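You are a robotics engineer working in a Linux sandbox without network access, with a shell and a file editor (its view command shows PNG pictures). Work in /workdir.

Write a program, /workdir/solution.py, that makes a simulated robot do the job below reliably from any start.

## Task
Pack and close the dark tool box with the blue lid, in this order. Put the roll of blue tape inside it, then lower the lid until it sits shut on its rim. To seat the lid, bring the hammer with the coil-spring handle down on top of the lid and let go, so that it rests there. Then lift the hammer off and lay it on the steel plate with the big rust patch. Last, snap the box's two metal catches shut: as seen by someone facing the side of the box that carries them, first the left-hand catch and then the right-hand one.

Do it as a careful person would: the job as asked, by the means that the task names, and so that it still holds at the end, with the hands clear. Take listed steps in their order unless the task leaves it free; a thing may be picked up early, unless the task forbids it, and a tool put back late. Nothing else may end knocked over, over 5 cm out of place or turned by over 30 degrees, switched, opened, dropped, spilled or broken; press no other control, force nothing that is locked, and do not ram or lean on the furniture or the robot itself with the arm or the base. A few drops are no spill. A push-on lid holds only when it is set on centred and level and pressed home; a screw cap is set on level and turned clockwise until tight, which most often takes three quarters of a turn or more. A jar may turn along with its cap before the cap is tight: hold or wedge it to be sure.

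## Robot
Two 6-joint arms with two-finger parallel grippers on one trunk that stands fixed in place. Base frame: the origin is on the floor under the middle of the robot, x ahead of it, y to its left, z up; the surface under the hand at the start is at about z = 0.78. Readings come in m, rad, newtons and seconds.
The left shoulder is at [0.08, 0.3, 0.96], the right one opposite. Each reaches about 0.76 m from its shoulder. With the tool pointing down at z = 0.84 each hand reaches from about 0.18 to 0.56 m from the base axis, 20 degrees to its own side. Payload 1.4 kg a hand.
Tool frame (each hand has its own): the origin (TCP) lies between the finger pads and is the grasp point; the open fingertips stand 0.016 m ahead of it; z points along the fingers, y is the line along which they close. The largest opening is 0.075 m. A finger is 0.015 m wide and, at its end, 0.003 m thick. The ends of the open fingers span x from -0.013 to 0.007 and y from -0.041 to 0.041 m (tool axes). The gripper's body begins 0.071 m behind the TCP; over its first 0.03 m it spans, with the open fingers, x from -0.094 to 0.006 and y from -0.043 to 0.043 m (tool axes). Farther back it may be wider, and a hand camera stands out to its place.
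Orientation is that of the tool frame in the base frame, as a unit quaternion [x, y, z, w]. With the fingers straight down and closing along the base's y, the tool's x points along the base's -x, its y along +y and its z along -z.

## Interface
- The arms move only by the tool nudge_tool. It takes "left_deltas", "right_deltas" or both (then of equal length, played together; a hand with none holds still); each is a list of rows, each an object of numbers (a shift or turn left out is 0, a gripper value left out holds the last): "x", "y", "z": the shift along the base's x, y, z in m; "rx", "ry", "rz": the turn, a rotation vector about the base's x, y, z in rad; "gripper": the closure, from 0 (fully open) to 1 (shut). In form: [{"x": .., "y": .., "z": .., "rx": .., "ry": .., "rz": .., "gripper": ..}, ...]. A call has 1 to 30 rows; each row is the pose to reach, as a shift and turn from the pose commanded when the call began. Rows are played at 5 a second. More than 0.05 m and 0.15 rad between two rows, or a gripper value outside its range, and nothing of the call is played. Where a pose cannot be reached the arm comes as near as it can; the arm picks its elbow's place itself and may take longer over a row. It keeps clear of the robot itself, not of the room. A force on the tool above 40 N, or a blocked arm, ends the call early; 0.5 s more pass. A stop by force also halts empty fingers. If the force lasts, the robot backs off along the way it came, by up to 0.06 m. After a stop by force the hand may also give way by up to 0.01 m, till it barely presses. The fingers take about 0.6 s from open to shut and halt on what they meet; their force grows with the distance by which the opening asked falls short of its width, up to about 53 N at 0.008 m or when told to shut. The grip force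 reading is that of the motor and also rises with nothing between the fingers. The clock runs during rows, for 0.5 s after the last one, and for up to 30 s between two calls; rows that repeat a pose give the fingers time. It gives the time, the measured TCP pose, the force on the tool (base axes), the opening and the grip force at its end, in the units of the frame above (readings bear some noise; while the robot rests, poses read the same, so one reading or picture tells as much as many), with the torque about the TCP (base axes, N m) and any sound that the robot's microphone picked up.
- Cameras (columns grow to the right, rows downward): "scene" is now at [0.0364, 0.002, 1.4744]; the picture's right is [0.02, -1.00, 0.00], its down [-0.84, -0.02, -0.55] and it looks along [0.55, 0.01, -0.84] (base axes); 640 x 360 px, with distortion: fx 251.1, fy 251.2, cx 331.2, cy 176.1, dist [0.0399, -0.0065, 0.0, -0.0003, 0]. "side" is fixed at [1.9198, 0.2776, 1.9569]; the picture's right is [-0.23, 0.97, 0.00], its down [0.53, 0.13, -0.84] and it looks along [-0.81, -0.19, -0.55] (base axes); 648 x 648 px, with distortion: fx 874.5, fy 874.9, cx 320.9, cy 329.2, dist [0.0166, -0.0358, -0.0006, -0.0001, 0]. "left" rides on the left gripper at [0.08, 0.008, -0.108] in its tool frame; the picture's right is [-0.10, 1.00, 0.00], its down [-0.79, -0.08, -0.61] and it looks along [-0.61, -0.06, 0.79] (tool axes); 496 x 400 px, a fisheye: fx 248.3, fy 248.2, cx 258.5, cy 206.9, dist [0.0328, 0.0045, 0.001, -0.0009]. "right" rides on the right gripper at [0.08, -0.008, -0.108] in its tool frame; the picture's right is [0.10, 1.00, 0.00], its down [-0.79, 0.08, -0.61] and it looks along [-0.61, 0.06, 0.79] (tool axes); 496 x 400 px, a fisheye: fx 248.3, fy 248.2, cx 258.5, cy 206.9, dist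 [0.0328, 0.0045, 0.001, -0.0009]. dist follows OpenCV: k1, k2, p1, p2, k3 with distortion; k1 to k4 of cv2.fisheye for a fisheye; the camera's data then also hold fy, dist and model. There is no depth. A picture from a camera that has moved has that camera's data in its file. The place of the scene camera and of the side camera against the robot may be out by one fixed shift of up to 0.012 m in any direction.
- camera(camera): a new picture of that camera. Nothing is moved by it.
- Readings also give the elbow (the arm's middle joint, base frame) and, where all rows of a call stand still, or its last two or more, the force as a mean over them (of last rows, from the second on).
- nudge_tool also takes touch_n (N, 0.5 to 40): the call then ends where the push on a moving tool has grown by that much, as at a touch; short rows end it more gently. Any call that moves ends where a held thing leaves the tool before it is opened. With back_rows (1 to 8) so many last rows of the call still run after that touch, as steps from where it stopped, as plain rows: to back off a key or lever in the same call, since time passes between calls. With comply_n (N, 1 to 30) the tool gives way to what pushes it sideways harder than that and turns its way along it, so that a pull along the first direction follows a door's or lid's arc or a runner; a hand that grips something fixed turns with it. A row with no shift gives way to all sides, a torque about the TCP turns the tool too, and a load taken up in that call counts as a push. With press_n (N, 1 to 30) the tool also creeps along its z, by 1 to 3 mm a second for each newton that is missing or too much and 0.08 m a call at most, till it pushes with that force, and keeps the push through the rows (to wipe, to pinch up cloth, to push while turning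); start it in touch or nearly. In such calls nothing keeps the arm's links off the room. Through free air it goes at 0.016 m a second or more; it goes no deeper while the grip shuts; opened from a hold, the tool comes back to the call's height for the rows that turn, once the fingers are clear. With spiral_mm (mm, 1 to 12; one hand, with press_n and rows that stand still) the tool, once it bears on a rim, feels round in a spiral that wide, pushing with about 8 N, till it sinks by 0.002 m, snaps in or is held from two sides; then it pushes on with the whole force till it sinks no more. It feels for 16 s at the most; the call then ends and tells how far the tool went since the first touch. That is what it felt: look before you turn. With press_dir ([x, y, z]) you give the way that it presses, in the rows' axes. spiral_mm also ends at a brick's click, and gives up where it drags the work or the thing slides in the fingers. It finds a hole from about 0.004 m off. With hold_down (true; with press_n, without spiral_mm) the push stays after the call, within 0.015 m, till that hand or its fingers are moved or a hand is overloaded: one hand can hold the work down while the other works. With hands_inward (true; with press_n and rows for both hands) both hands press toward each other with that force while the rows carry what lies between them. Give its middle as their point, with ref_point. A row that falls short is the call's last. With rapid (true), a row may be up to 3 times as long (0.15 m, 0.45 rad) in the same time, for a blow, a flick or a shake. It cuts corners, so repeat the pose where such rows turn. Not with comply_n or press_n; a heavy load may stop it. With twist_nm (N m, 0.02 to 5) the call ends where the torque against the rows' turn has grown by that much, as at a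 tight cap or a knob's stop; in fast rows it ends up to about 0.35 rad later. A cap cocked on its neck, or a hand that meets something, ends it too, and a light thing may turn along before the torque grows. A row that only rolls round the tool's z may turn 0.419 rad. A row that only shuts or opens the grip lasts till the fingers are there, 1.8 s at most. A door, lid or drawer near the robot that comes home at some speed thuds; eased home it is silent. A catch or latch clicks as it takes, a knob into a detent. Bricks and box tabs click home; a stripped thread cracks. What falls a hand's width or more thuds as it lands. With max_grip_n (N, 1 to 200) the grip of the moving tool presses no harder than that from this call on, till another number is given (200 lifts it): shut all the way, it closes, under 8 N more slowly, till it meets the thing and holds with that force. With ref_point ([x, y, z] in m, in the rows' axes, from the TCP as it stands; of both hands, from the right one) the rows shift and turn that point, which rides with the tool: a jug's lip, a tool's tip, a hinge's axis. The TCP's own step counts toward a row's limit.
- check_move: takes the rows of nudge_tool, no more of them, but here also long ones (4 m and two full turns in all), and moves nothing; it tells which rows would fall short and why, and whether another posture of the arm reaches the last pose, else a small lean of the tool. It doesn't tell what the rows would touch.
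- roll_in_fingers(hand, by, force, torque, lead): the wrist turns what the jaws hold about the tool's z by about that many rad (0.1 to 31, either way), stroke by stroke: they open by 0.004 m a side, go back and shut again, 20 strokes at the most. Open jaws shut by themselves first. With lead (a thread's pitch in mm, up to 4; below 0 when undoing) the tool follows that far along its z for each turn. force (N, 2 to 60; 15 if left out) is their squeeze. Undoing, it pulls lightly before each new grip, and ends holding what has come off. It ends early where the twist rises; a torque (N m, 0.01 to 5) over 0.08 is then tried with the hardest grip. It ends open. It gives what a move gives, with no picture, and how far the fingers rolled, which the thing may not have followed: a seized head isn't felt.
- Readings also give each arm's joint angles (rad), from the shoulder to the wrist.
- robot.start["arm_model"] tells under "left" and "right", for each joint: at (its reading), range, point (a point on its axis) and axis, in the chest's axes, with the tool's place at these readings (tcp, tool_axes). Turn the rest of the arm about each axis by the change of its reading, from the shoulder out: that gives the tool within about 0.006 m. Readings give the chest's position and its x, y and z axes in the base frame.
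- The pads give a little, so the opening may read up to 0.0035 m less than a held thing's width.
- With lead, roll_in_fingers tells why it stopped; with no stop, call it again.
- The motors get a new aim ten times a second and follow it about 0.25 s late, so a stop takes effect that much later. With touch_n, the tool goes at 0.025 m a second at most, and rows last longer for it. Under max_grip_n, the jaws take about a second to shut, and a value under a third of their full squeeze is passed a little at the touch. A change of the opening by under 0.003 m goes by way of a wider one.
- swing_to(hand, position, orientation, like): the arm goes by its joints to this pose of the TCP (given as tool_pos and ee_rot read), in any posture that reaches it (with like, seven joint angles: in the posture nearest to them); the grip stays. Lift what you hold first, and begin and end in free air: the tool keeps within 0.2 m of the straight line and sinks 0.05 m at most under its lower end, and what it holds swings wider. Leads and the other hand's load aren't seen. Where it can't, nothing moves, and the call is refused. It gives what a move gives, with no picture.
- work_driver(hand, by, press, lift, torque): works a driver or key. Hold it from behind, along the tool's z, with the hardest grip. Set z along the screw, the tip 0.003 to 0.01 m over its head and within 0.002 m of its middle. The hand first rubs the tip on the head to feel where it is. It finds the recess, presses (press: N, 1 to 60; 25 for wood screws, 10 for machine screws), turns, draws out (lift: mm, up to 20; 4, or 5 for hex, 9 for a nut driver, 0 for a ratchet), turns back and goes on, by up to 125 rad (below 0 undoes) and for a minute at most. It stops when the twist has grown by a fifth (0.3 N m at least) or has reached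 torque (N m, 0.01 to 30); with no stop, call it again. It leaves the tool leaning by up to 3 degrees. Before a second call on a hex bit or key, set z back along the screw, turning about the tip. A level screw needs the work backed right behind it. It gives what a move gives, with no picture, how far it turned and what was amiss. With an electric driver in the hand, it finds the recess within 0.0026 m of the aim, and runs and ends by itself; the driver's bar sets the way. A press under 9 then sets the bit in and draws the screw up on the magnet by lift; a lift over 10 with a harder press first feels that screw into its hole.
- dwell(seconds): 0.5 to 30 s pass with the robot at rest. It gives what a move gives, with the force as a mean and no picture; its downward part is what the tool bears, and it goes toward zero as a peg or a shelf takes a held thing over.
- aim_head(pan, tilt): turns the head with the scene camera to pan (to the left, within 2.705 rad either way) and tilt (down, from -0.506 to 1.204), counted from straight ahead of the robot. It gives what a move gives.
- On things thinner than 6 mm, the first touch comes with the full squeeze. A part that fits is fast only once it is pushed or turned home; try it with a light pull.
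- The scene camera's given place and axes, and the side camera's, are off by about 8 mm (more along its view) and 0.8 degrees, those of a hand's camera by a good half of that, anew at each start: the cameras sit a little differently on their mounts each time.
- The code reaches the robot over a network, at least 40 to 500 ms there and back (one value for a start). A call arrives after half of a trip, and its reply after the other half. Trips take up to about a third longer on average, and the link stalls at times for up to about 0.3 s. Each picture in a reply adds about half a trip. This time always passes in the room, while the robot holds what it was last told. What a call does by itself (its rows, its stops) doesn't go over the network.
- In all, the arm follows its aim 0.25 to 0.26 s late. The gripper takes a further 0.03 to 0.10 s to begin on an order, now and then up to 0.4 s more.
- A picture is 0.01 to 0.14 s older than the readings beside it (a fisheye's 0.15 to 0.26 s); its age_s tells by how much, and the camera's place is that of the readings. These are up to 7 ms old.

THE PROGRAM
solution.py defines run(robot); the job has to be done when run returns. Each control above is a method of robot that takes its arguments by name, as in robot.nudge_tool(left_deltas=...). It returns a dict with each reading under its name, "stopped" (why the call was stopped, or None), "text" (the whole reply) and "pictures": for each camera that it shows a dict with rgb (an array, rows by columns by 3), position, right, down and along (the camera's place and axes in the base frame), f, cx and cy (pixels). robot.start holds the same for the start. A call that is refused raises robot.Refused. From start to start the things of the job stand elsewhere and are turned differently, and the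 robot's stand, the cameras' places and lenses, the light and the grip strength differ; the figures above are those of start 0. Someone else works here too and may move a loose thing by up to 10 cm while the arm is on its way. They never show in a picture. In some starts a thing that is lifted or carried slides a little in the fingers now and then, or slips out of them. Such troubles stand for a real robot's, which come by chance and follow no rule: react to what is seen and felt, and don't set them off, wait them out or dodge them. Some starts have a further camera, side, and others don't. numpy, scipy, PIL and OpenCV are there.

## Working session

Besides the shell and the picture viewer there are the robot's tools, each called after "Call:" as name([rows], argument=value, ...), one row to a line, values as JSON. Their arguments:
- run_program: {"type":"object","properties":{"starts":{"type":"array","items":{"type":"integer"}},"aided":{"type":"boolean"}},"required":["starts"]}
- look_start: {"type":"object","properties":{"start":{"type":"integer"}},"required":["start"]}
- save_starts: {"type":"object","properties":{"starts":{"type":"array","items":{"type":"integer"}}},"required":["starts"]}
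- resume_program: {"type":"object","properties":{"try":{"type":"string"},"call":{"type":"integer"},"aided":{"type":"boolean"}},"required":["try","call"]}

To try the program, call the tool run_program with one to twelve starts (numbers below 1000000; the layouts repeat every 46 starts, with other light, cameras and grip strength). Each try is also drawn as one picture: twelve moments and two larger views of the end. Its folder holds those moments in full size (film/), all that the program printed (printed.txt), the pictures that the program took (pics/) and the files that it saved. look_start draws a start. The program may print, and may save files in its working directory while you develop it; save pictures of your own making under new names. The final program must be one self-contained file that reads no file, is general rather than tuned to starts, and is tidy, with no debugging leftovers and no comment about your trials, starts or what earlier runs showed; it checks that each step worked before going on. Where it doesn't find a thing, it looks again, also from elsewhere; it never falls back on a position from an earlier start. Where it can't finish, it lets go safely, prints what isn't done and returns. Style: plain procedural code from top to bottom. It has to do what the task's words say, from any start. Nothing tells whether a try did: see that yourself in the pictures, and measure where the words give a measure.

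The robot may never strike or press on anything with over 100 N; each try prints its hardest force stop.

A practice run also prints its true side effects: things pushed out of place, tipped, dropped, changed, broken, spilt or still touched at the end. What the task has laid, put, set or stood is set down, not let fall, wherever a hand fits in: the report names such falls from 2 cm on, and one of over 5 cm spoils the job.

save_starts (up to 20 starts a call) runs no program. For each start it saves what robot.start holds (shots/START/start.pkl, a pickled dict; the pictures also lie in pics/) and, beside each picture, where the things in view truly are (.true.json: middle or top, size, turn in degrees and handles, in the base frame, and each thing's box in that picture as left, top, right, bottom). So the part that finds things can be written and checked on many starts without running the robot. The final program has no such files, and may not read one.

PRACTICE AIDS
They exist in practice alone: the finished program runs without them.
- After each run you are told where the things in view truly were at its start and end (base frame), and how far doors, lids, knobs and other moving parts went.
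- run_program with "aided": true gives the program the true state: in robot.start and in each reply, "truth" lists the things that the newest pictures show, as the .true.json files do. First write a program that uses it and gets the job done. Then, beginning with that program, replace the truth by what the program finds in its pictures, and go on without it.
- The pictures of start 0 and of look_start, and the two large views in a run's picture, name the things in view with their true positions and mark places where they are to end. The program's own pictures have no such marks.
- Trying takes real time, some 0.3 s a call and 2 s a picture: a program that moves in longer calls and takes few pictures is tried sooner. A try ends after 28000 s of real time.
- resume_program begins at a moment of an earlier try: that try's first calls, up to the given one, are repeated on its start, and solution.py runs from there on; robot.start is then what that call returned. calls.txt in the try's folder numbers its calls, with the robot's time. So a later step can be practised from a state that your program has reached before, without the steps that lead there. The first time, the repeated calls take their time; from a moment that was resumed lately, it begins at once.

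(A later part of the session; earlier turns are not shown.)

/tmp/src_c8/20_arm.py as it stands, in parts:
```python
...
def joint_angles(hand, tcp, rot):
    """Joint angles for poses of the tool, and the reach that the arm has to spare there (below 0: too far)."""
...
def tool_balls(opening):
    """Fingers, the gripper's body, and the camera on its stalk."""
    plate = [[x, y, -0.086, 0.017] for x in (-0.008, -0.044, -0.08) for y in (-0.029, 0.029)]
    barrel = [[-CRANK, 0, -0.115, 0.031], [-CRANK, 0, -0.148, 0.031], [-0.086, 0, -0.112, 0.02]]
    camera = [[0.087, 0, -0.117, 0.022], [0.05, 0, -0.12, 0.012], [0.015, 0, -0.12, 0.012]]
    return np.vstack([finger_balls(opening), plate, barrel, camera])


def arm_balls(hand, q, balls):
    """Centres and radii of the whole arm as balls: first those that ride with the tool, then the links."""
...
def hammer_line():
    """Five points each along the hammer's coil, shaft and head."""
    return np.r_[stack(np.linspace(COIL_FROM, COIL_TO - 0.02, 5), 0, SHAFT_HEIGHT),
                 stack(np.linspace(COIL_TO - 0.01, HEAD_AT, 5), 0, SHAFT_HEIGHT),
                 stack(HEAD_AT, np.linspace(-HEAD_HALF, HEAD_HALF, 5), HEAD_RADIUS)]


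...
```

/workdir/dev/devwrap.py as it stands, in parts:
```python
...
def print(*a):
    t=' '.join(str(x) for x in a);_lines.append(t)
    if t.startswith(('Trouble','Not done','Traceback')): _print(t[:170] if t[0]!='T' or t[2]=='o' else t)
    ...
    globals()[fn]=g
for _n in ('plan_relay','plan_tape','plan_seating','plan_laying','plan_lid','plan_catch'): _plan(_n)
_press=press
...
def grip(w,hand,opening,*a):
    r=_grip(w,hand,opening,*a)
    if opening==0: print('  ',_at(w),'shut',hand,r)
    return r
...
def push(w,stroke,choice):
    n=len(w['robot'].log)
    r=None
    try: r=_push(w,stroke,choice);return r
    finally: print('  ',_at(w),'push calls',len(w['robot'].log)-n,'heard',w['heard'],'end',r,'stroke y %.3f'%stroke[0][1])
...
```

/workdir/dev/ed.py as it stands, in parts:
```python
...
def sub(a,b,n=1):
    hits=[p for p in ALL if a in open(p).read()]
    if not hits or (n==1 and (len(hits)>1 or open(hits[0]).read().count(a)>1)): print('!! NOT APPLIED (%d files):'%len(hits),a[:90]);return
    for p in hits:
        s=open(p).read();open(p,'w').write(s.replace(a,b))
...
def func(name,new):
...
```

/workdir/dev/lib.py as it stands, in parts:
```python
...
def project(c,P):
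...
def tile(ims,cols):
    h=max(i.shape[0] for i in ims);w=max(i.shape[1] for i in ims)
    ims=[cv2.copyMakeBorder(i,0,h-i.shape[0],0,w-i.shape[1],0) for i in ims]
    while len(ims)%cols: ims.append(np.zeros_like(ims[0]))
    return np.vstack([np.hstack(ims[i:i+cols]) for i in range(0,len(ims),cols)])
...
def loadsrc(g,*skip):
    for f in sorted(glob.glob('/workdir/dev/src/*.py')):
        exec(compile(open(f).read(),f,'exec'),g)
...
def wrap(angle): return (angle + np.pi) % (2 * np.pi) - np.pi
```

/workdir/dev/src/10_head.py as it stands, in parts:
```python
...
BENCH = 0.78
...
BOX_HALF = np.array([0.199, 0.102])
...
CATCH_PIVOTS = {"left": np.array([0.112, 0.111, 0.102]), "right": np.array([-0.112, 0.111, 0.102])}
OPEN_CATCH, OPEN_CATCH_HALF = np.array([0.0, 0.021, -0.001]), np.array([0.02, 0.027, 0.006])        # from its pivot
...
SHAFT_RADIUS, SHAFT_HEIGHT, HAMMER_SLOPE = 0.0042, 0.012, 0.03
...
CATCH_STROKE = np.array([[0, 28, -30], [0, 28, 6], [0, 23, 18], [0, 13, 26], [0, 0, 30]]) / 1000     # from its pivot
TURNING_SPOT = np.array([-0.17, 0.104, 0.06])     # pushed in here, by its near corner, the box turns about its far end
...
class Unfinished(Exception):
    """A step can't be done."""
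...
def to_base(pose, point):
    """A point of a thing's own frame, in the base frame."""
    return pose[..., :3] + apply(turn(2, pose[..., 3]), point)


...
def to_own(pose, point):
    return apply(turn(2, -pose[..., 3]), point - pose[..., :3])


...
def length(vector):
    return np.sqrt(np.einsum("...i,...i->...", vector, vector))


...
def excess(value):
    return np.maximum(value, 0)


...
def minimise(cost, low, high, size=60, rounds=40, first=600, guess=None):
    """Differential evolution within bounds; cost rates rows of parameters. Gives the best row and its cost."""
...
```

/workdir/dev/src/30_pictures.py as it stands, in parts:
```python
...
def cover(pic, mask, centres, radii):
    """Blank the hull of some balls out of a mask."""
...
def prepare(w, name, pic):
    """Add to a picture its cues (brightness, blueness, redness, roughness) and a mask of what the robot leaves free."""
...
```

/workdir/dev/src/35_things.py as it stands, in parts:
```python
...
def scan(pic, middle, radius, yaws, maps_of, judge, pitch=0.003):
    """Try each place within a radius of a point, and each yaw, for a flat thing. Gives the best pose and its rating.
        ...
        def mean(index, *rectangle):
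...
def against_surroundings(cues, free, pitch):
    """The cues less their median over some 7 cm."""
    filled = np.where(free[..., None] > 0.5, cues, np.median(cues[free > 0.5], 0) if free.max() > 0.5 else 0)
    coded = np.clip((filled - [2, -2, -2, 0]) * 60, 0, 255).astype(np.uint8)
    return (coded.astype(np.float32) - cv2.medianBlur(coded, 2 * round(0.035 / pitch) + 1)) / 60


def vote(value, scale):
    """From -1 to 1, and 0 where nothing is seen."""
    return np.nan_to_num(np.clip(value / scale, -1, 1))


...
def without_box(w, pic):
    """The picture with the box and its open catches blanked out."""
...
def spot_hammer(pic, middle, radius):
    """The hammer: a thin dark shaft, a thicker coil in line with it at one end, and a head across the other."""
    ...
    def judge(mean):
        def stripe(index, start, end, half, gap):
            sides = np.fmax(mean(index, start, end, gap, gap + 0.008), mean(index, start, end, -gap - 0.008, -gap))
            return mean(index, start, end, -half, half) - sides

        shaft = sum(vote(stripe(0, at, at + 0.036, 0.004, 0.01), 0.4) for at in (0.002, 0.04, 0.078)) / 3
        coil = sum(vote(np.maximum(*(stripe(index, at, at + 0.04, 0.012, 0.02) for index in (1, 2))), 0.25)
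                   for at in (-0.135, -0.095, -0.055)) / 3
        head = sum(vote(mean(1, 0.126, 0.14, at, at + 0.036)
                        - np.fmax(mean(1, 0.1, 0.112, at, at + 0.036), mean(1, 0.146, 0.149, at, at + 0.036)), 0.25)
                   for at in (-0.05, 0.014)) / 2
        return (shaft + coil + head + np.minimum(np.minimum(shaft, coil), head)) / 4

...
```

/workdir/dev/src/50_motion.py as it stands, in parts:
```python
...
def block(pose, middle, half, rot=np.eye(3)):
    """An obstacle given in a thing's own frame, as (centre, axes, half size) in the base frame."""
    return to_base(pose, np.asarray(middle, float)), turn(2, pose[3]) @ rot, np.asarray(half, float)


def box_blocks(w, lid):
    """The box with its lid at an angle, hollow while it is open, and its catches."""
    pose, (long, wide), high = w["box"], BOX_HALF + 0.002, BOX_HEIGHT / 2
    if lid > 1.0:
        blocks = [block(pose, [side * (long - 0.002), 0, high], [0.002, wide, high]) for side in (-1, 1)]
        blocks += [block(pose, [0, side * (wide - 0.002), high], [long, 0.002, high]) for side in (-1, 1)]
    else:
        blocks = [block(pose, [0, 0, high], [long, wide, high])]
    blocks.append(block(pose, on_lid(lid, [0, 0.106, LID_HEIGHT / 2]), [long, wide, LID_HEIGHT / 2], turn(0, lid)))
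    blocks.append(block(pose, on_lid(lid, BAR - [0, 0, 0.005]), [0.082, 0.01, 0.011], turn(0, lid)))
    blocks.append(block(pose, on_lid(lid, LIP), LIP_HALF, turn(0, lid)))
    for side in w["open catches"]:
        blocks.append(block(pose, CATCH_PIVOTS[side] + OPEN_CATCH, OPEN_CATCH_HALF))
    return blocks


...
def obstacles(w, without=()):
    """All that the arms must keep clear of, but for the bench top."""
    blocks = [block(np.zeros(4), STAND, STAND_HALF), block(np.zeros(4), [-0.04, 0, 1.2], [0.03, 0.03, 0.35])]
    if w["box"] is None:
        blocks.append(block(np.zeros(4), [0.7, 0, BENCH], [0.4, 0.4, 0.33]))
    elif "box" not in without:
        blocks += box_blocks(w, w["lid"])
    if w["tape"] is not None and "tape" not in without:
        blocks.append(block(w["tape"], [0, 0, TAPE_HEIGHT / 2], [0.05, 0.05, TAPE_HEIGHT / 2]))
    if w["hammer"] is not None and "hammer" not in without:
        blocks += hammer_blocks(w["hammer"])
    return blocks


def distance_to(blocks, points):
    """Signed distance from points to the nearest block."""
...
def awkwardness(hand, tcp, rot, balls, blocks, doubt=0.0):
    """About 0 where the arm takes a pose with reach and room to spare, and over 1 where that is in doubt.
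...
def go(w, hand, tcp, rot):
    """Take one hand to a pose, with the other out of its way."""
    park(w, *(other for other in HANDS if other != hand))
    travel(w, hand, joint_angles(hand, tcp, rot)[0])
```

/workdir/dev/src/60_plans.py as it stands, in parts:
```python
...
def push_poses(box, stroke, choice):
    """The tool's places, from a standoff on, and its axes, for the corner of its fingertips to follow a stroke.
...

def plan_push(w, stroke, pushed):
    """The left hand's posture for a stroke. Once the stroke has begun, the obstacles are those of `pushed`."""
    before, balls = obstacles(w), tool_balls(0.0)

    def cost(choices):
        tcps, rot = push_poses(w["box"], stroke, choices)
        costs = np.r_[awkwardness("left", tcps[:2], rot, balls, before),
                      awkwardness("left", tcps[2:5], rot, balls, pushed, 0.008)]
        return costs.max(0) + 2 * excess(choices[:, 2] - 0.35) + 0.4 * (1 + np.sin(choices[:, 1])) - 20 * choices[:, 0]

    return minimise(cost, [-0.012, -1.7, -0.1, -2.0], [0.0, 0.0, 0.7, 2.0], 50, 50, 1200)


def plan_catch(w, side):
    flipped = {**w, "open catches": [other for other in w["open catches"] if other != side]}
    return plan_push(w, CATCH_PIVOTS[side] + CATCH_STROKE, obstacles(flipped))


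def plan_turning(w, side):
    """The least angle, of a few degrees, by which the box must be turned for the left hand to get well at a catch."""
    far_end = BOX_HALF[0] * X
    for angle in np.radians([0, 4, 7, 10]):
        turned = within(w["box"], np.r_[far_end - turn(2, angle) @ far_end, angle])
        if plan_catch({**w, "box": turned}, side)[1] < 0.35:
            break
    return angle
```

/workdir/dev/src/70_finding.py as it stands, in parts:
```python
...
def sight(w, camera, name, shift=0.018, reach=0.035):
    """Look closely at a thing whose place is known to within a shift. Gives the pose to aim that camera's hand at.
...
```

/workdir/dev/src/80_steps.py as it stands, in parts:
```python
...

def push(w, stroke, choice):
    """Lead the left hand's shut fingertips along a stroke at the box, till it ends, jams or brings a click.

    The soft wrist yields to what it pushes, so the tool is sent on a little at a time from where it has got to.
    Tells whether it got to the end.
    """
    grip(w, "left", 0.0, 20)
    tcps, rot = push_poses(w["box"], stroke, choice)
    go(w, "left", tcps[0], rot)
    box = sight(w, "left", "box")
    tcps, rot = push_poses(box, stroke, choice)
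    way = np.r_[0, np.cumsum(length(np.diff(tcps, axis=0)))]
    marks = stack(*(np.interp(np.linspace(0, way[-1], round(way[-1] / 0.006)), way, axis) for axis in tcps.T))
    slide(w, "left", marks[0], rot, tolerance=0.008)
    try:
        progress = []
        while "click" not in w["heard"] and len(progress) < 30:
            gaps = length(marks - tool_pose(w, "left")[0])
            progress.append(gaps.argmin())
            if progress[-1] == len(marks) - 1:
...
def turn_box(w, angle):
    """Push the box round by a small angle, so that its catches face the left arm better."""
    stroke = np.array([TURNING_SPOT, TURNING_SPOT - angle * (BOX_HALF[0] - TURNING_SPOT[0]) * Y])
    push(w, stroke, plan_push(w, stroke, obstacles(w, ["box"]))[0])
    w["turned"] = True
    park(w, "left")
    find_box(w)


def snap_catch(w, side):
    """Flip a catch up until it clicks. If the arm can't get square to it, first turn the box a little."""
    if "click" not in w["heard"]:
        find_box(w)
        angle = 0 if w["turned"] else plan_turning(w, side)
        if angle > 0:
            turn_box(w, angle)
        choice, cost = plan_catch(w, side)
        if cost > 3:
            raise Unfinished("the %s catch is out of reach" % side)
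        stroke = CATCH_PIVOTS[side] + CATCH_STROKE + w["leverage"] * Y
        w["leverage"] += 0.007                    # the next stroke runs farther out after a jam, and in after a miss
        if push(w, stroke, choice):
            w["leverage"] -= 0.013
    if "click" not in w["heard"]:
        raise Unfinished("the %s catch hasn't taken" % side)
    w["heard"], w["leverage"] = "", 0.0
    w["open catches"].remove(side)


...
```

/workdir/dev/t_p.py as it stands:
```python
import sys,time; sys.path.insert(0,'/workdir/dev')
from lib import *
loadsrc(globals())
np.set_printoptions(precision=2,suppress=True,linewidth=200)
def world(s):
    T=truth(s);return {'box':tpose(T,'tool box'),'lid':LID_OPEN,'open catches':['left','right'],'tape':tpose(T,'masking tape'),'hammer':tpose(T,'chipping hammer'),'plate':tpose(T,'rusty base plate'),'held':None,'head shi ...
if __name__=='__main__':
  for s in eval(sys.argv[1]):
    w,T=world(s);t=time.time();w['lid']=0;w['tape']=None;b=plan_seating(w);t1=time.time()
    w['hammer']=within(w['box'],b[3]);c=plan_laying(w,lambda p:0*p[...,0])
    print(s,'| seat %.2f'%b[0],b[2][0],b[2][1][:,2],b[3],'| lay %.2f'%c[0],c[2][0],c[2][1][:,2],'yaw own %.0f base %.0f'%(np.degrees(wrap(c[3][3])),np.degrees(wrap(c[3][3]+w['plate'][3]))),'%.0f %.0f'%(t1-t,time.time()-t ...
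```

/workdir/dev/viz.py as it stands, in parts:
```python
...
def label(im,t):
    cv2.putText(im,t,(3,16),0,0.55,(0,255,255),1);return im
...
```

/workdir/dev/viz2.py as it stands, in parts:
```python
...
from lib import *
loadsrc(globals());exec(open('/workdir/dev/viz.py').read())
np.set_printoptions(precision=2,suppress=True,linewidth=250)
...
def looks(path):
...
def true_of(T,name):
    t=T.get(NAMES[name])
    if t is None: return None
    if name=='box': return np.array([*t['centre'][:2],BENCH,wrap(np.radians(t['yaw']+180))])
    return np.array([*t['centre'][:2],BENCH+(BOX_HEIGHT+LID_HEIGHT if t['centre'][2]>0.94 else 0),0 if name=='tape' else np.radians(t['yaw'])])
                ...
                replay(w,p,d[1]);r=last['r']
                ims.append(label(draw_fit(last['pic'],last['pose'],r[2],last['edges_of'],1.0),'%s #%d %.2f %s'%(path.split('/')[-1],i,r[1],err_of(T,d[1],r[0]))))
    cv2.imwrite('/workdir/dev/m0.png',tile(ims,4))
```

```bash
cd /workdir; cat > /tmp/e.py <<'E'
exec(open('/workdir/dev/ed.py').read())
sub('''def box_blocks(w, lid):
    """The box with its lid at an angle, hollow while it is open, and its catches."""''','''def box_blocks(w, lid, without=()):
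    """The box with its lid at an angle, hollow while it is open, and its open catches."""''')
sub('''    for side in w["open catches"]:
        blocks.append(block(pose, CATCH_PIVOTS[side] + OPEN_CATCH, OPEN_CATCH_HALF))
    return blocks''','''    return blocks + [block(pose, CATCH_PIVOTS[side] + OPEN_CATCH, OPEN_CATCH_HALF)
                     for side in w["open catches"] if side not in without]''')
sub('''        blocks += box_blocks(w, w["lid"])
''','''        blocks += box_blocks(w, w["lid"], without)
''')
func('plan_push','''
def plan_push(w, stroke, pushed, near=None):
    """The left hand's posture for a stroke that pushes the box or one of its catches; if need be, near a given one."""
    before, during, balls = obstacles(w), obstacles(w, [pushed]), tool_balls(0.0)

    def cost(choices):
        tcps, rot = push_poses(w["box"], stroke, choices)
        costs = np.r_[awkwardness("left", tcps[:2], rot, balls, before),
                      awkwardness("left", tcps[2:5], rot, balls, during, 0.008)]
        return costs.max(0) + 2 * excess(choices[:, 2] - 0.35) + 0.4 * (1 + np.sin(choices[:, 1])) - 20 * choices[:, 0]

    low, high = np.array([-0.012, -1.7, -0.1, -2.0]), np.array([0.0, 0.0, 0.7, 2.0])
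    if near is not None:
        low, high = np.maximum(low, near - 0.15), np.minimum(high, near + 0.15)
    return minimise(cost, low, high, 50, 50, 1200)
''')
func('plan_catch','')
sub('''if plan_catch({**w, "box": turned}, side)[1] < 0.35:''','''if plan_push({**w, "box": turned}, CATCH_PIVOTS[side] + CATCH_STROKE, side)[1] < 0.35:''')
sub('def push(w, stroke, choice):','def push(w, stroke, pushed):')
sub('''    grip(w, "left", 0.0, 20)
    tcps, rot = push_poses(w["box"], stroke, choice)
    go(w, "left", tcps[0], rot)
    box = sight(w, "left", "box")
    tcps, rot = push_poses(box, stroke, choice)
''','''    choice, cost = plan_push(w, stroke, pushed)
    if cost > 3:
        raise Unfinished("the left hand can't get at the box")
    grip(w, "left", 0.0, 20)
    tcps, rot = push_poses(w["box"], stroke, choice)
    go(w, "left", tcps[0], rot)
    box = sight(w, "left", "box")
    tcps, rot = push_poses(box, stroke, plan_push({**w, "box": box}, stroke, pushed, choice)[0])
''')
sub('''    push(w, stroke, plan_push(w, stroke, obstacles(w, ["box"]))[0])
''','''    push(w, stroke, "box")
''')
sub('''        choice, cost = plan_catch(w, side)
        if cost > 3:
            raise Unfinished("the %s catch is out of reach" % side)
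''','')
sub('if push(w, stroke, choice):','if push(w, stroke, side):')
E
python /tmp/e.py; sed -i "s/'plan_lid','plan_catch'/'plan_lid','plan_push'/" dev/devwrap.py; cat > /tmp/t.py <<'E'
import sys; sys.path.insert(0,'/workdir/dev')
from t_p import *
w,T=world(29);w['lid']=0;w['tape']=w['hammer']=None;st=CATCH_PIVOTS['left']+CATCH_STROKE
def show(w,c,v):
    tcps,rot=push_poses(w['box'],st,c);q,sp=joint_angles('left',tcps,rot);ce,r=arm_balls('left',q,tool_balls(0));d=distance_to(obstacles(w,['left']),ce)-r
    print('%.2f'%v,c,'spare',(sp*1000).round(),'clear',(d[:,16:].min(1)*1000).round(),d[:,16:].argmin(1)+16,'fingers',(d[:,[2,3,4,5,6,7,10,11,12,13,14,15]].min(1)*1000).round())
w['box']=np.array([.651,.018,.78,np.radians(-13)]);c,v=plan_push(w,st,'left');show(w,c,v)
for off in ([12,1,-10,-1],[11,-2,-13,-1],[20,0,0,-1]):
    w2={**w,'box':np.array([.652,.020,.78,np.radians(-13)])+np.array(off)/[1000,1000,1000,57.3]};show(w2,c,0);show(w2,*plan_push(w2,st,'left',c))
for s in range(46):
    w,T=world(s);w['lid']=0;w['tape']=w['hammer']=None
    a=plan_turning(w,'left')
    if a>0:
        stroke = np.array([TURNING_SPOT, TURNING_SPOT - a * (BOX_HALF[0] - TURNING_SPOT[0]) * Y]);print(s,np.degrees(a),plan_push(w,stroke,'box'))
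E
python /tmp/t.py
```

```text
0.91 [-0.01 -0.77  0.11  1.06] spare [43. 11. 13. 15. 16. 18.] clear [28. 34. 27. 23. 16.  8.] [20 30 20 20 20 20] fingers [36. 24. 22. 24. 14.  1.]
0.00 [-0.01 -0.77  0.11  1.06] spare [24. -7. -4. -3. -1.  2.] clear [28. 20. 26. 22. 16.  8.] [20 37 20 20 20 20] fingers [36. 22. 22. 24. 14.  1.]
2.17 [-0.01 -0.67  0.1   1.06] spare [43.  5.  8. 10. 12. 14.] clear [11. 18. 15. 10.  5. -4.] [20 30 20 20 20 20] fingers [ 25.  15.  12.  13.   3. -10.]
0.00 [-0.01 -0.77  0.11  1.06] spare [25. -7. -4. -2.  0.  2.] clear [28. 20. 27. 23. 16.  8.] [20 37 20 20 20 20] fingers [36. 22. 22. 24. 14.  1.]
2.15 [-0.01 -0.67  0.11  1.08] spare [43.  5.  9. 10. 12. 14.] clear [11. 19. 15. 11.  5. -4.] [20 30 20 20 20 20] fingers [ 25.  15.  12.  13.   3. -10.]
0.00 [-0.01 -0.77  0.11  1.06] spare [ 17. -14. -12. -11.  -9.  -7.] clear [28. 22. 25. 21. 15.  7.] [20 37 20 20 20 20] fingers [36. 21. 20. 22. 13.  0.]
2.92 [-0.01 -0.67  0.08  1.02] spare [35. -2.  1.  2.  4.  6.] clear [11. 17. 15. 11.  7. -4.] [20 30 20 20 20 20] fingers [26. 15. 14. 15.  5. -8.]
2 10.0 (array([ 0.  , -1.12,  0.33,  1.23]), np.float64(0.13368672526945677))
29 10.0 (array([-0.  , -0.93,  0.35, -1.57]), np.float64(0.18518927697788337))
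43 4.0 (array([ 0.  , -1.4 ,  0.35,  1.36]), np.float64(0.08884487562344931))
```

```bash
cd /workdir; grep -E "hammer" runs/018_start44/dev.txt | sed -n 1,12p | cut -c1-120; cat > dev/t_fh0.py <<'E'
import sys; sys.path.insert(0,'/workdir/dev')
exec(open('/workdir/dev/viz2.py').read().split("if __name__")[0])
cases=[]
for path in sorted(glob.glob('/workdir/runs/01[45678]_*')):
    seen=[]
    for i,d,w,p,T in looks(path):
        if d and d[0]=='find' and d[1]=='hammer' and p['name']=='scene':
            t=true_of(T,'hammer')
            if t is None: continue
            key=np.r_[t[:2],w['reading']['head pan, tilt'][0]]
            if any(length(key-k)<0.01 for k in seen): continue
            seen.append(key);p=dict(p);p.pop('png')
            w=dict(w);w['reading']={k:v for k,v in w['reading'].items() if k not in('truth','pictures')}
            onplate=length(t[:2]-true_of(T,'plate')[:2])<0.06 if true_of(T,'plate') is not None else False
            cases.append((path.split('/')[-1],i,w,p,t,'lid' if t[2]>0.9 else 'plate' if onplate else 'bench'))
pickle.dump(cases,open('/tmp/fh.pkl','wb'));print(len(cases),[sum(c[-1]==k for c in cases) for k in('bench','lid','plate')])
E
python dev/t_fh0.py
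cat > dev/t_fh.py <<'E'
import sys; sys.path.insert(0,'/workdir/dev')
from lib import *
var=sys.argv[1]
src=''.join(open(f).read() for f in sorted(glob.glob('/workdir/dev/src/*.py')))
old="        return (shaft + coil + head + np.minimum(np.minimum(shaft, coil), head)) / 4"
if 'N' in var: src=src.replace(old,"""        neck = vote(mean(1, -0.034, -0.012, -0.012, 0.012) - mean(1, 0.0, 0.022, -0.012, 0.012), 0.15)
        return (shaft + coil + head + np.minimum(np.minimum(shaft, coil), head) + 0.5 * neck) / 4.5""")
if 'R' in var: src=src.replace(old,"""        neck = vote(np.maximum(*(mean(index, -0.034, -0.012, -0.012, 0.012) - mean(index, 0.0, 0.022, -0.012, 0.012) for index in (1,2))), 0.15)
        return (shaft + coil + head + np.minimum(np.minimum(shaft, coil), head) + 0.5 * neck) / 4.5""")
if 'E' in var: src=src.replace(old,"""        neck = vote(mean(1, -0.034, -0.012, -0.012, 0.012) - mean(1, 0.0, 0.022, -0.012, 0.012), 0.15)
        return (shaft + coil + head + np.minimum(np.minimum(shaft, coil), head) + neck) / 5""")
exec(src);np.set_printoptions(precision=2,suppress=True,linewidth=200)
out=[]
for name,i,w,p,t,where in pickle.load(open('/tmp/fh.pkl','rb')):
    pic=prepare(w,'scene',p);nb=without_box(w,pic)
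    pose,r=spot_hammer(pic if where=='lid' else nb,t[:3]+(0.008*Z if where=='plate' else 0),0.06)
    # best false find: blank the hammer
    f=nb['free'].copy();cover(nb,f,to_base(t,hammer_line()[:10]),np.full(10,0.03));cover(nb,f,to_base(t,hammer_line()[10:]),np.full(5,0.03))
    false=spot_hammer(dict(nb,free=f),np.array([0.52,0,BENCH]),0.7)[1] if where!='plate' else 0
    out.append((name,where,*(to_own(t,pose[:3])[:2]*1000),np.degrees(wrap(pose[3]-t[3])),r,false))
for k in('bench','lid','plate'):
    a=np.array([o[2:] for o in out if o[1]==k])
    print(var,k,'along',np.percentile(a[:,0],[0,5,50,95,100]).round(),'across',np.percentile(a[:,1],[0,50,100]).round(),'yaw',np.abs(a[:,2]).max().round(),'rating',np.sort(a[:,3])[:6],'false',np.sort(a[:,4])[-6:])
print([(o[0][-9:],round(o[2]),round(float(o[5]),2),round(float(o[6]),2)) for o in out if o[0].endswith(('t44','t90')) and o[1]=='bench'])
E
time (python dev/t_fh.py A > /tmp/a.txt & python dev/t_fh.py N > /tmp/b.txt; wait); cat /tmp/a.txt /tmp/b.txt
```

```text
   #59 t135 find hammer [0.72, 0.46, 0.72, 0.46, 0.87, 0.46] err [-28 -19   0  -3] 
   #62 t159 sight left hammer [0.83] err [-11 -11  13  -4] 
   #64 t161 sight left hammer 0.008 [0.69] err [-10  -8  11  -3] 
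   #87 t198 find hammer [0.65, 0.9, 0.89] err [-12   3   0   1] 
Done: rest the hammer on the lid
   #89 t198 find hammer [0.66, 0.91, 0.9] err [-14   1   0   1] 
   #93 t226 sight right hammer [0.75] err [ 4 13 11  2] 
   #95 t228 sight right hammer 0.008 [0.87] err [ 7 12  6  2] 
   #118 t263 find hammer [0.8, 0.73, 0.77] err [-17   4   8  -1] 
Done: lay the hammer on the plate
136 [59, 39, 38]
Still running in the background as job /tmp/bash_jobs.1000/67608e0d88db (pid 7956).
```

```bash
cat /tmp/a.txt /tmp/b.txt; tail -5 /tmp/bash_jobs.1000/67608e0d88db/stderr
```

```text
A bench along [-42. -20.   6.  32.  35.] across [-43.  -3.  12.] yaw 8.0 rating [0.57 0.59 0.61 0.62 0.63 0.67] false [0.7  0.72 0.73 0.73 0.75 0.75]
A lid along [-25. -12.   9.  18.  21.] across [-32.  -3.   9.] yaw 5.0 rating [0.65 0.69 0.71 0.76 0.84 0.84] false [0.7  0.7  0.73 0.73 0.74 0.75]
A plate along [-42.  -9.   7.  18.  18.] across [-18.  -6.  12.] yaw 7.0 rating [0.68 0.69 0.7  0.75 0.77 0.77] false [0. 0. 0. 0. 0. 0.]
[('8_start44', 15, 0.72, 0.63), ('8_start44', 9, 0.73, 0.63), ('8_start44', 33, 0.85, 0.61), ('8_start90', 15, 0.75, 0.72), ('8_start90', 15, 0.75, 0.68), ('8_start90', 18, 0.74, 0.48)]
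N bench along [-42. -14.   4.  32.  35.] across [-48.  -3.  12.] yaw 8.0 rating [0.58 0.58 0.6  0.62 0.63 0.65] false [0.7  0.71 0.71 0.71 0.71 0.72]
N lid along [-25. -12.   9.  18.  21.] across [-32.  -3.   9.] yaw 5.0 rating [0.67 0.71 0.74 0.78 0.78 0.84] false [0.69 0.69 0.7  0.7  0.72 0.72]
N plate along [-9. -6.  9. 18. 18.] across [-18.  -6.  12.] yaw 7.0 rating [0.64 0.65 0.68 0.7  0.74 0.77] false [0. 0. 0. 0. 0. 0.]
[('8_start44', 15, 0.75, 0.67), ('8_start44', 9, 0.76, 0.66), ('8_start44', 33, 0.82, 0.62), ('8_start90', 15, 0.78, 0.72), ('8_start90', 15, 0.78, 0.7), ('8_start90', 18, 0.77, 0.49)]

real	14m32.182s
user	27m23.047s
sys	0m18.532s
```

```bash
cd /workdir; cat > dev/t_fh2.py <<'E'
import sys; sys.path.insert(0,'/workdir/dev')
from lib import *
loadsrc(globals());exec(open('/workdir/dev/viz.py').read())
ims=[]
def crop(pic,pose,t,txt):
    im=np.ascontiguousarray(pic['rgb'][:,:,::-1]).copy();im[pic['free']<0.5]=im[pic['free']<0.5]*[0.8,0.6,1.0]
    c=project(pic,pose[:3]).astype(int);x0,y0=np.clip(c[0]-70,0,500),np.clip(c[1]-55,0,250)
    im=cv2.resize(im[y0:y0+110,x0:x0+140],None,fx=3,fy=3,interpolation=cv2.INTER_CUBIC)
    for u in (project(pic,to_base(pose,hammer_line()))-[x0,y0]+0.33)*3: cv2.circle(im,tuple(int(v) for v in u),1,(0,255,0),-1)
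    return label(im,txt)
for name,i,w,p,t,where in pickle.load(open('/tmp/fh.pkl','rb')):
    pic=prepare(w,'scene',p);nb=without_box(w,pic);use=pic if where=='lid' else nb
    pose,r=spot_hammer(use,t[:3]+(0.008*Z if where=='plate' else 0),0.06)
    if r<0.76: ims.append(crop(use,pose,t,'%s #%d %s %.2f'%(name.replace('start',''),i,where,r)))
cv2.imwrite('/workdir/dev/m0.png',tile(ims[:20],4));print(len(ims))
E
time python dev/t_fh2.py
```

```text
24
real	0m55.194s
user	0m54.161s
sys	0m0.542s
```

View /workdir/dev/m0.png

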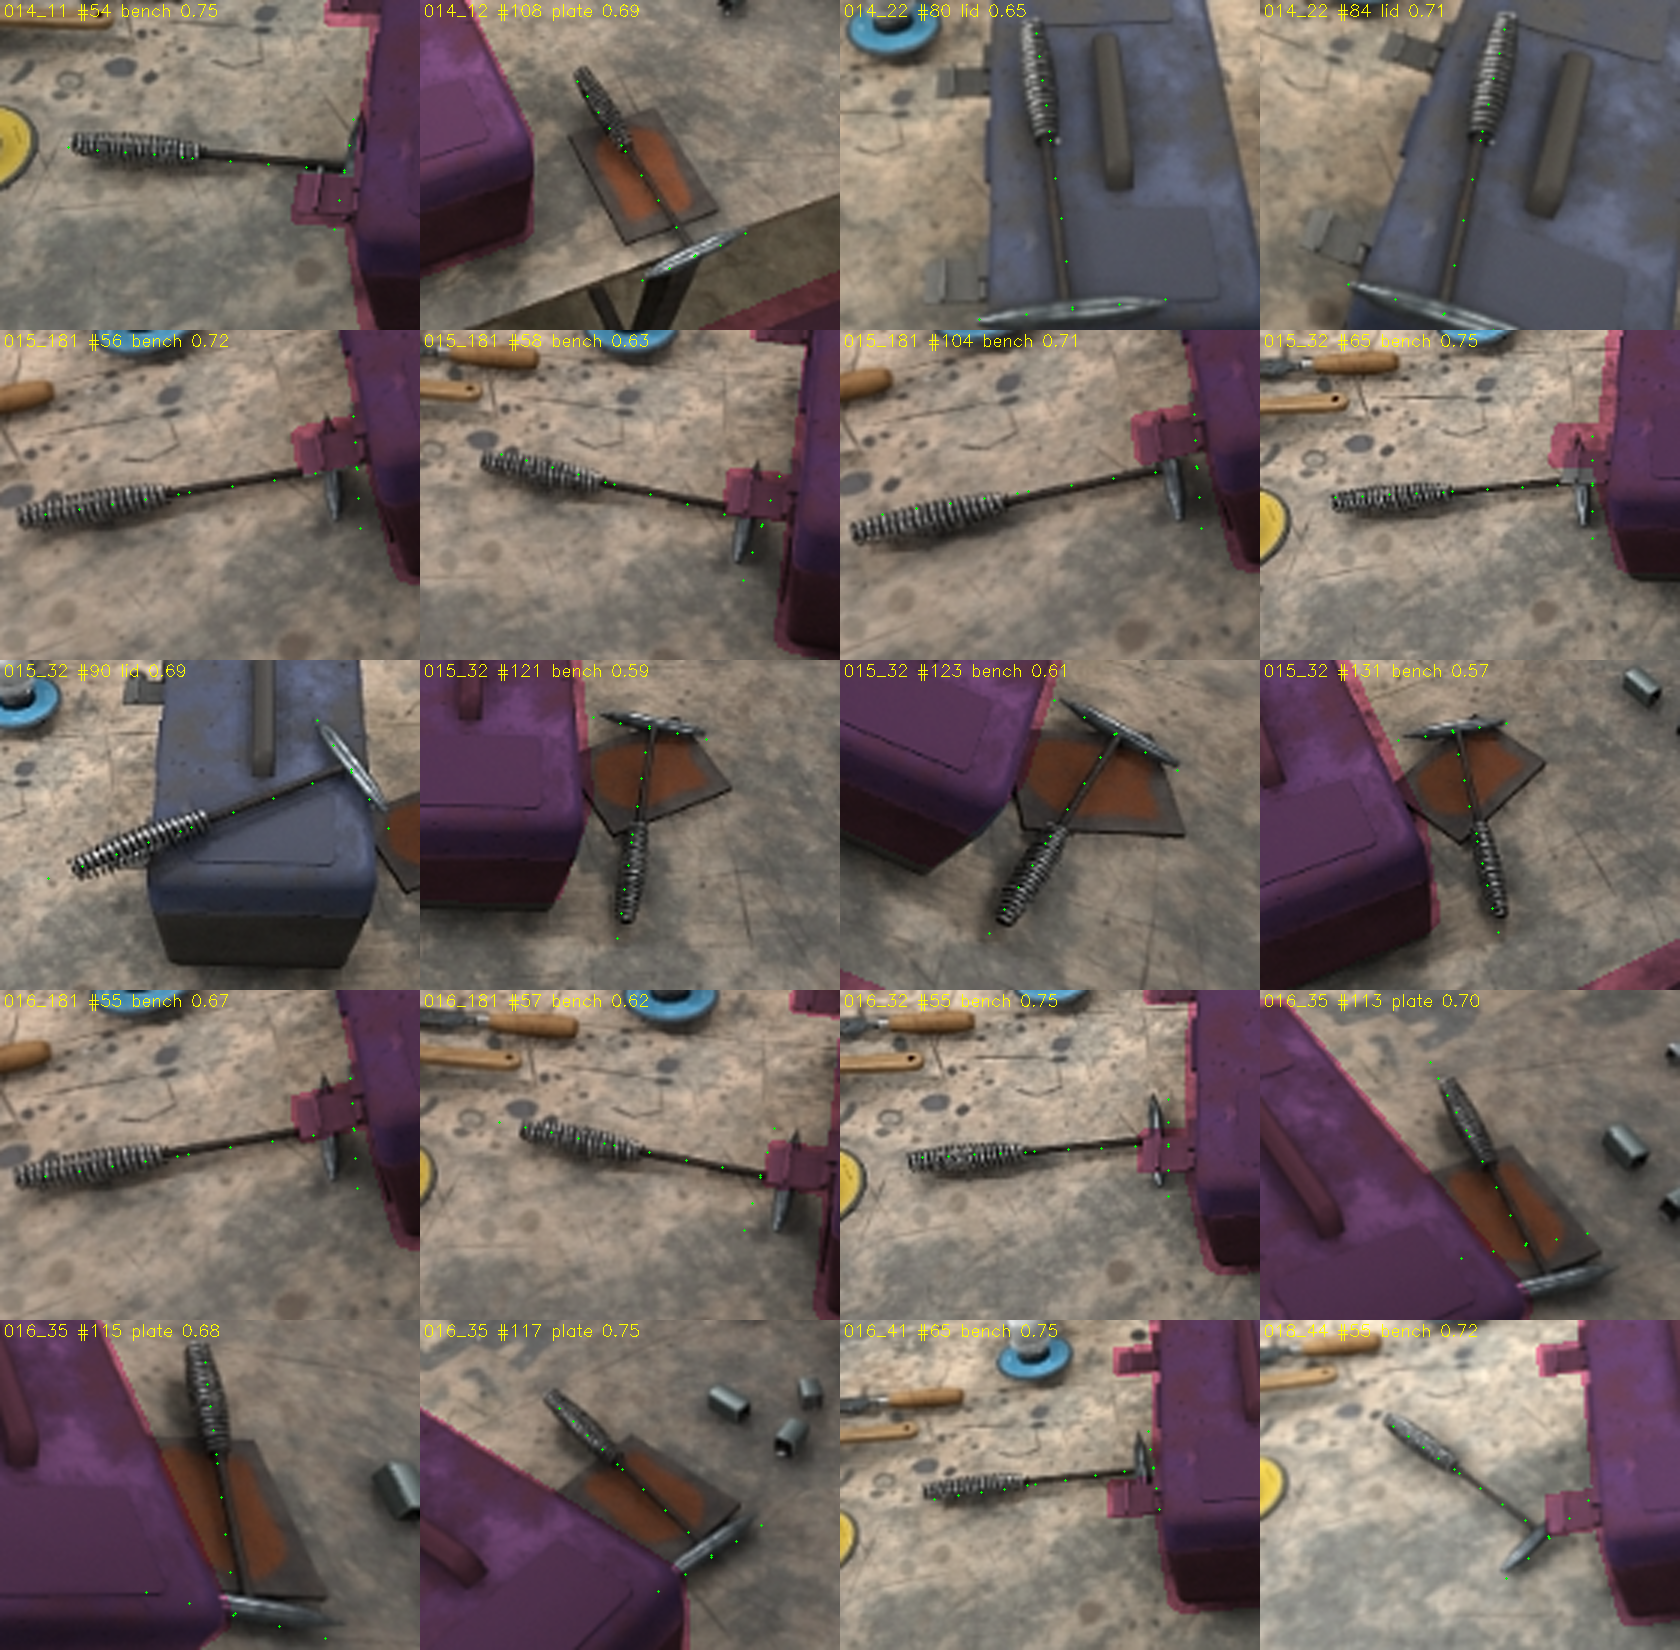

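```bash
cd /workdir; cat > dev/t_fh3.py <<'E'
import sys; sys.path.insert(0,'/workdir/dev')
from lib import *
cv2.setNumThreads(1)
loadsrc(globals());exec(open('/workdir/dev/viz.py').read())
t=open('/workdir/dev/t_fh2.py').read();exec(t[t.index('def crop'):t.index('for name,i')])
part=int(sys.argv[1]);out=[]
cases=[c for c in pickle.load(open('/tmp/fh.pkl','rb')) if c[-1]=='bench']
for name,i,w,p,t,where in cases[part::2]:
    pic=prepare(w,'scene',p);nb=without_box(w,pic)
    f=nb['free'].copy();cover(nb,f,to_base(t,hammer_line()[:10]),np.full(10,0.02));use=dict(nb,free=f)
    pose,r=spot_hammer(use,np.array([0.52,0,BENCH]),0.7)
    out.append((r,crop(use,pose,t,'%s #%d %.2f %s'%(name.replace('start',''),i,r,pose[:2].round(2))),name,i,pose))
pickle.dump(out,open('/tmp/fh3_%d.pkl'%part,'wb'))
E
export OMP_NUM_THREADS=1 OPENBLAS_NUM_THREADS=1; time (python dev/t_fh3.py 0 & python dev/t_fh3.py 1; wait); python - <<'E'
import sys; sys.path.insert(0,'/workdir/dev')
from lib import *
loadsrc(globals());exec(open('/workdir/dev/viz.py').read())
o=sorted(pickle.load(open('/tmp/fh3_0.pkl','rb'))+pickle.load(open('/tmp/fh3_1.pkl','rb')),key=lambda x:-x[0])
cv2.imwrite('/workdir/dev/m0.png',tile([x[1] for x in o[:12]],4));print([round(float(x[0]),2) for x in o])
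E
```

```text
[0.75, 0.75, 0.75, 0.73, 0.73, 0.73, 0.73, 0.72, 0.7, 0.7, 0.7, 0.69, 0.69, 0.69, 0.69, 0.69, 0.69, 0.68, 0.68, 0.68, 0.67, 0.67, 0.67, 0.67, 0.66, 0.65, 0.65, 0.65, 0.65, 0.65, 0.65, 0.64, 0.64, 0.64, 0.64, 0.64, 0.64, 0.64, 0.64, 0.63, 0.63, 0.63, 0.63, 0.63, 0.63, 0.63, 0.61, 0.61, 0.61, 0.61, 0.6, 0.58, 0.58, 0.57, 0.57, 0.57, 0.57, 0.57, 0.48]
real	3m37.328s
user	6m58.599s
sys	0m2.770s
```

View /workdir/dev/m0.png

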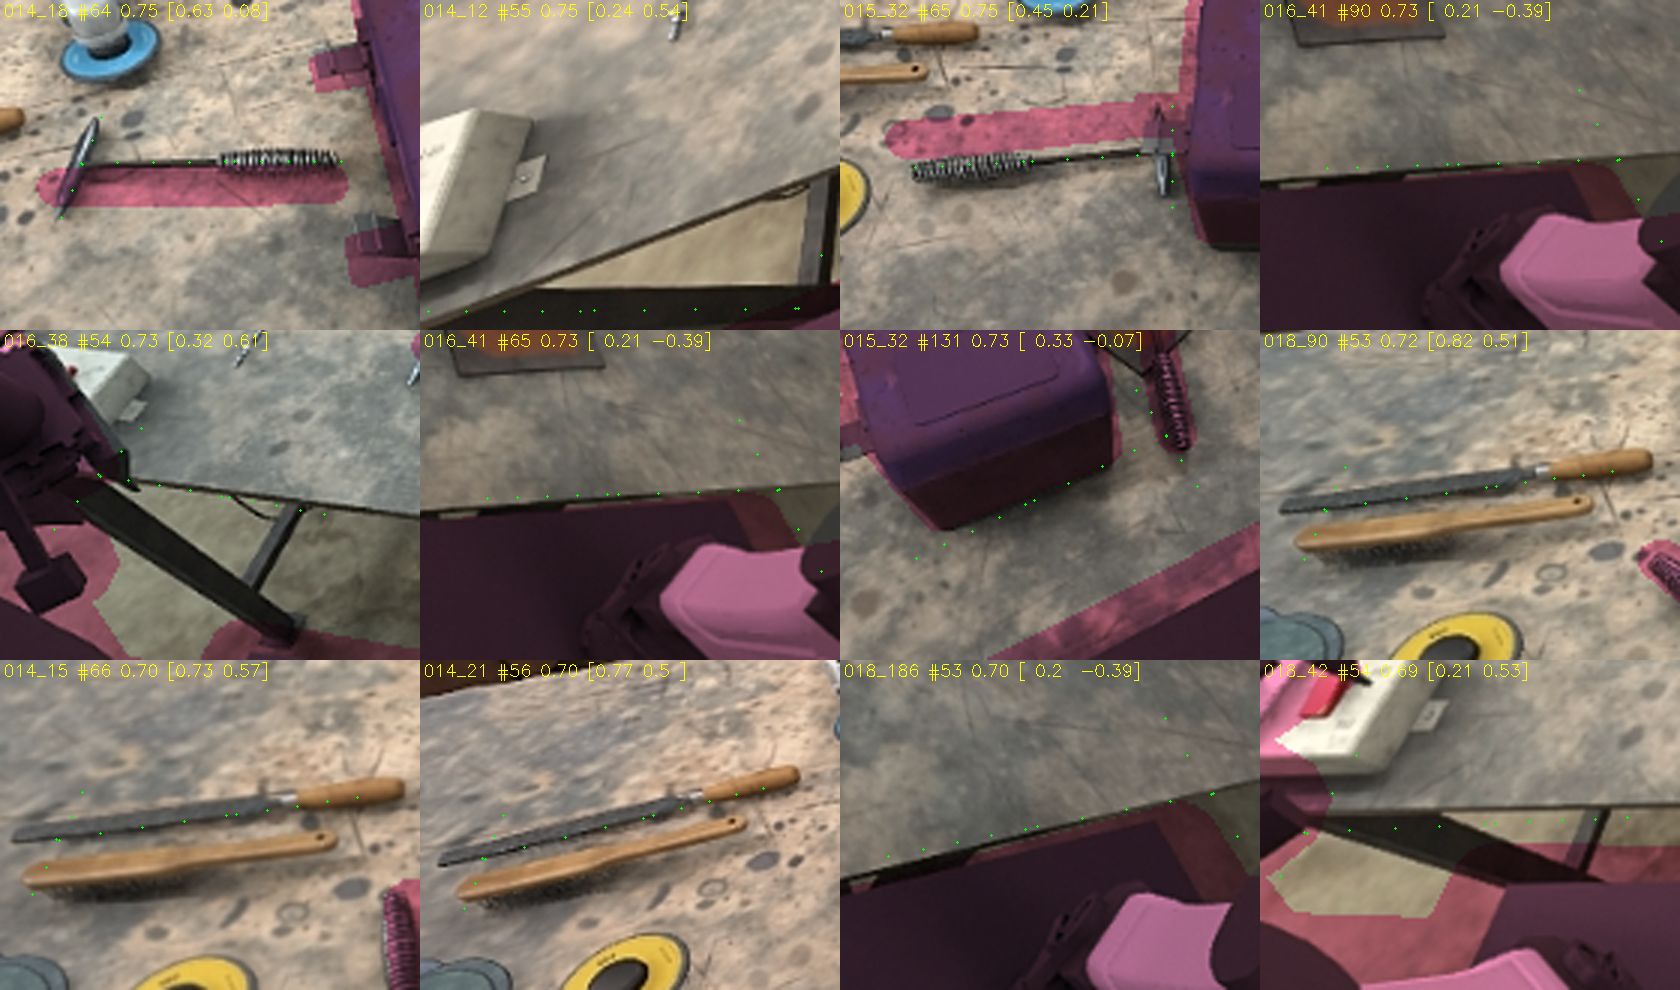

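```bash
cd /workdir; mkdir -p /tmp/v; cat > dev/t_fh4.py <<'E'
import sys; sys.path.insert(0,'/workdir/dev')
from lib import *
cv2.setNumThreads(1)
loadsrc(globals());var=sys.argv[1]
if var!='src': exec(open('/tmp/v/%s.py'%var).read())
np.set_printoptions(precision=2,suppress=True,linewidth=200)
worst=[(x[2],x[3]) for x in sorted(pickle.load(open('/tmp/fh3_0.pkl','rb'))+pickle.load(open('/tmp/fh3_1.pkl','rb')),key=lambda x:-x[0])][1:int(sys.argv[2])]
out=[];false=[]
for name,i,w,p,t,where in pickle.load(open('/tmp/fh.pkl','rb')):
    if name=='015_start32' and i>100: where='plate'
    pic=prepare(w,'scene',p);nb=without_box(w,pic)
    pose,r=spot_hammer(pic if where=='lid' else nb,t[:3]+(0.008*Z if where=='plate' else 0),0.06)
    out.append((name,where,*(to_own(t,pose[:3])[:2]*1000),np.degrees(wrap(pose[3]-t[3])),r))
    if (name,i) in worst:
        f=nb['free'].copy();cover(nb,f,to_base(pose,hammer_line()[:10]),np.full(10,0.02))
        fp,fr=spot_hammer(dict(nb,free=f),np.array([0.52,0,BENCH]),0.7);false.append((round(float(fr),2),*fp[:2].round(2).tolist()))
for k in('bench','lid','plate'):
    a=np.array([o[2:] for o in out if o[1]==k])
    print(var,k,'along',np.percentile(a[:,0],[0,5,50,95,100]).round(),'yaw',np.abs(a[:,2]).max().round(),'rating',np.sort(a[:,3])[:9],'median %.2f'%np.median(a[:,3]))
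print('  false',sorted(false,reverse=True)[:6])
E
cat > /tmp/v/a.py <<'E'
def spot_hammer(pic, middle, radius):
    def maps_of(cues, free, pitch):
        apart = against_surroundings(cues, free, pitch)
        on_blue = cues[..., 1] - apart[..., 1] > 0.1
        steely = np.where(on_blue, -apart[..., 1], apart[..., 1])
        odd = np.clip(np.abs(apart[..., 0]) + 2 * steely, 0, 0.7)
        return np.dstack([2.5 * steely * on_blue - apart[..., 0], odd, 3 * cues[..., 3]])

    def judge(mean):
        def stripe(index, start, end, half, gap):
            left, right = mean(index, start, end, gap, gap + 0.008), mean(index, start, end, -gap - 0.008, -gap)
            return mean(index, start, end, -half, half) - np.maximum(left, right)

        def arm(at):
            sides = np.fmax(mean(1, 0.1, 0.112, at, at + 0.036), mean(1, 0.146, 0.149, at, at + 0.036))
            return mean(1, 0.126, 0.14, at, at + 0.036) - sides

        shaft = sum(vote(stripe(0, at, at + 0.036, 0.004, 0.01), 0.4) for at in (0.002, 0.04, 0.078)) / 3
        coil = sum(vote(np.maximum(*(stripe(index, at, at + 0.04, 0.012, 0.02) for index in (1, 2))), 0.25)
                   for at in (-0.135, -0.095, -0.055)) / 3
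        head = sum(vote(arm(at), 0.25) for at in (-0.05, 0.014)) / 2
        neck = vote(mean(1, -0.034, -0.012, -0.012, 0.012) - mean(1, 0.0, 0.022, -0.012, 0.012), 0.15)
        return (shaft + coil + head + np.minimum(np.minimum(shaft, coil), head) + 0.5 * neck) / 4.5

    pose, rating = scan(pic, middle + SHAFT_HEIGHT * Z, radius, np.radians(np.arange(0, 360, 4)), maps_of, judge)
    return pose - [0, 0, SHAFT_HEIGHT, 0], rating
E
sed 's/return (shaft + coil + head + np.minimum.*/return (shaft + coil + head + 1.5 * np.minimum(shaft, coil) + 0.5 * neck) \/ 5/; s/stripe(index, at, at + 0.04, 0.012, 0.02) for index in (1, 2))), 0.25)/stripe(index, at, at + 0.04, 0.012, 0.02) for index in (1, 2))), 0.25)/' /tmp/v/a.py > /tmp/v/b.py
export OMP_NUM_THREADS=1 OPENBLAS_NUM_THREADS=1; time (python dev/t_fh4.py a 20 > /tmp/a.txt & python dev/t_fh4.py b 20 > /tmp/b.txt; wait); cat /tmp/a.txt /tmp/b.txt
```

```text
a bench along [-12. -10.   6.  28.  35.] yaw 5.0 rating [0.55 0.56 0.59 0.6  0.65 0.71 0.71 0.75 0.75] median 0.99
a lid along [-22. -12.   7.  15.  18.] yaw 5.0 rating [0.68 0.73 0.82 0.85 0.85 0.86 0.87 0.9  0.91] median 0.97
a plate along [-42. -39.   6.  18.  21.] yaw 7.0 rating [0.59 0.61 0.61 0.62 0.64 0.69 0.7  0.72 0.73] median 0.81
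  false [(0.8, 0.62, 0.52), (0.73, 1.04, 0.41), (0.71, 0.28, 0.42), (0.67, 0.93, 0.26), (0.66, 0.83, 0.54), (0.65, 0.22, 0.56)]
b bench along [-12. -10.   6.  21.  26.] yaw 5.0 rating [0.74 0.75 0.77 0.77 0.79 0.8  0.81 0.83 0.84] median 0.99
b lid along [-22. -12.   7.  15.  18.] yaw 5.0 rating [0.78 0.81 0.83 0.83 0.86 0.9  0.91 0.92 0.92] median 0.97
b plate along [-42. -39.   6.  18.  21.] yaw 173.0 rating [0.61 0.62 0.68 0.69 0.69 0.71 0.71 0.73 0.74] median 0.80
  false [(0.81, 0.87, 0.58), (0.81, 0.77, 0.42), (0.81, 0.61, 0.43), (0.81, 0.28, 0.45), (0.8, 0.82, 0.43), (0.8, 0.76, 0.48)]
real	3m30.940s
user	6m41.182s
sys	0m2.142s
```

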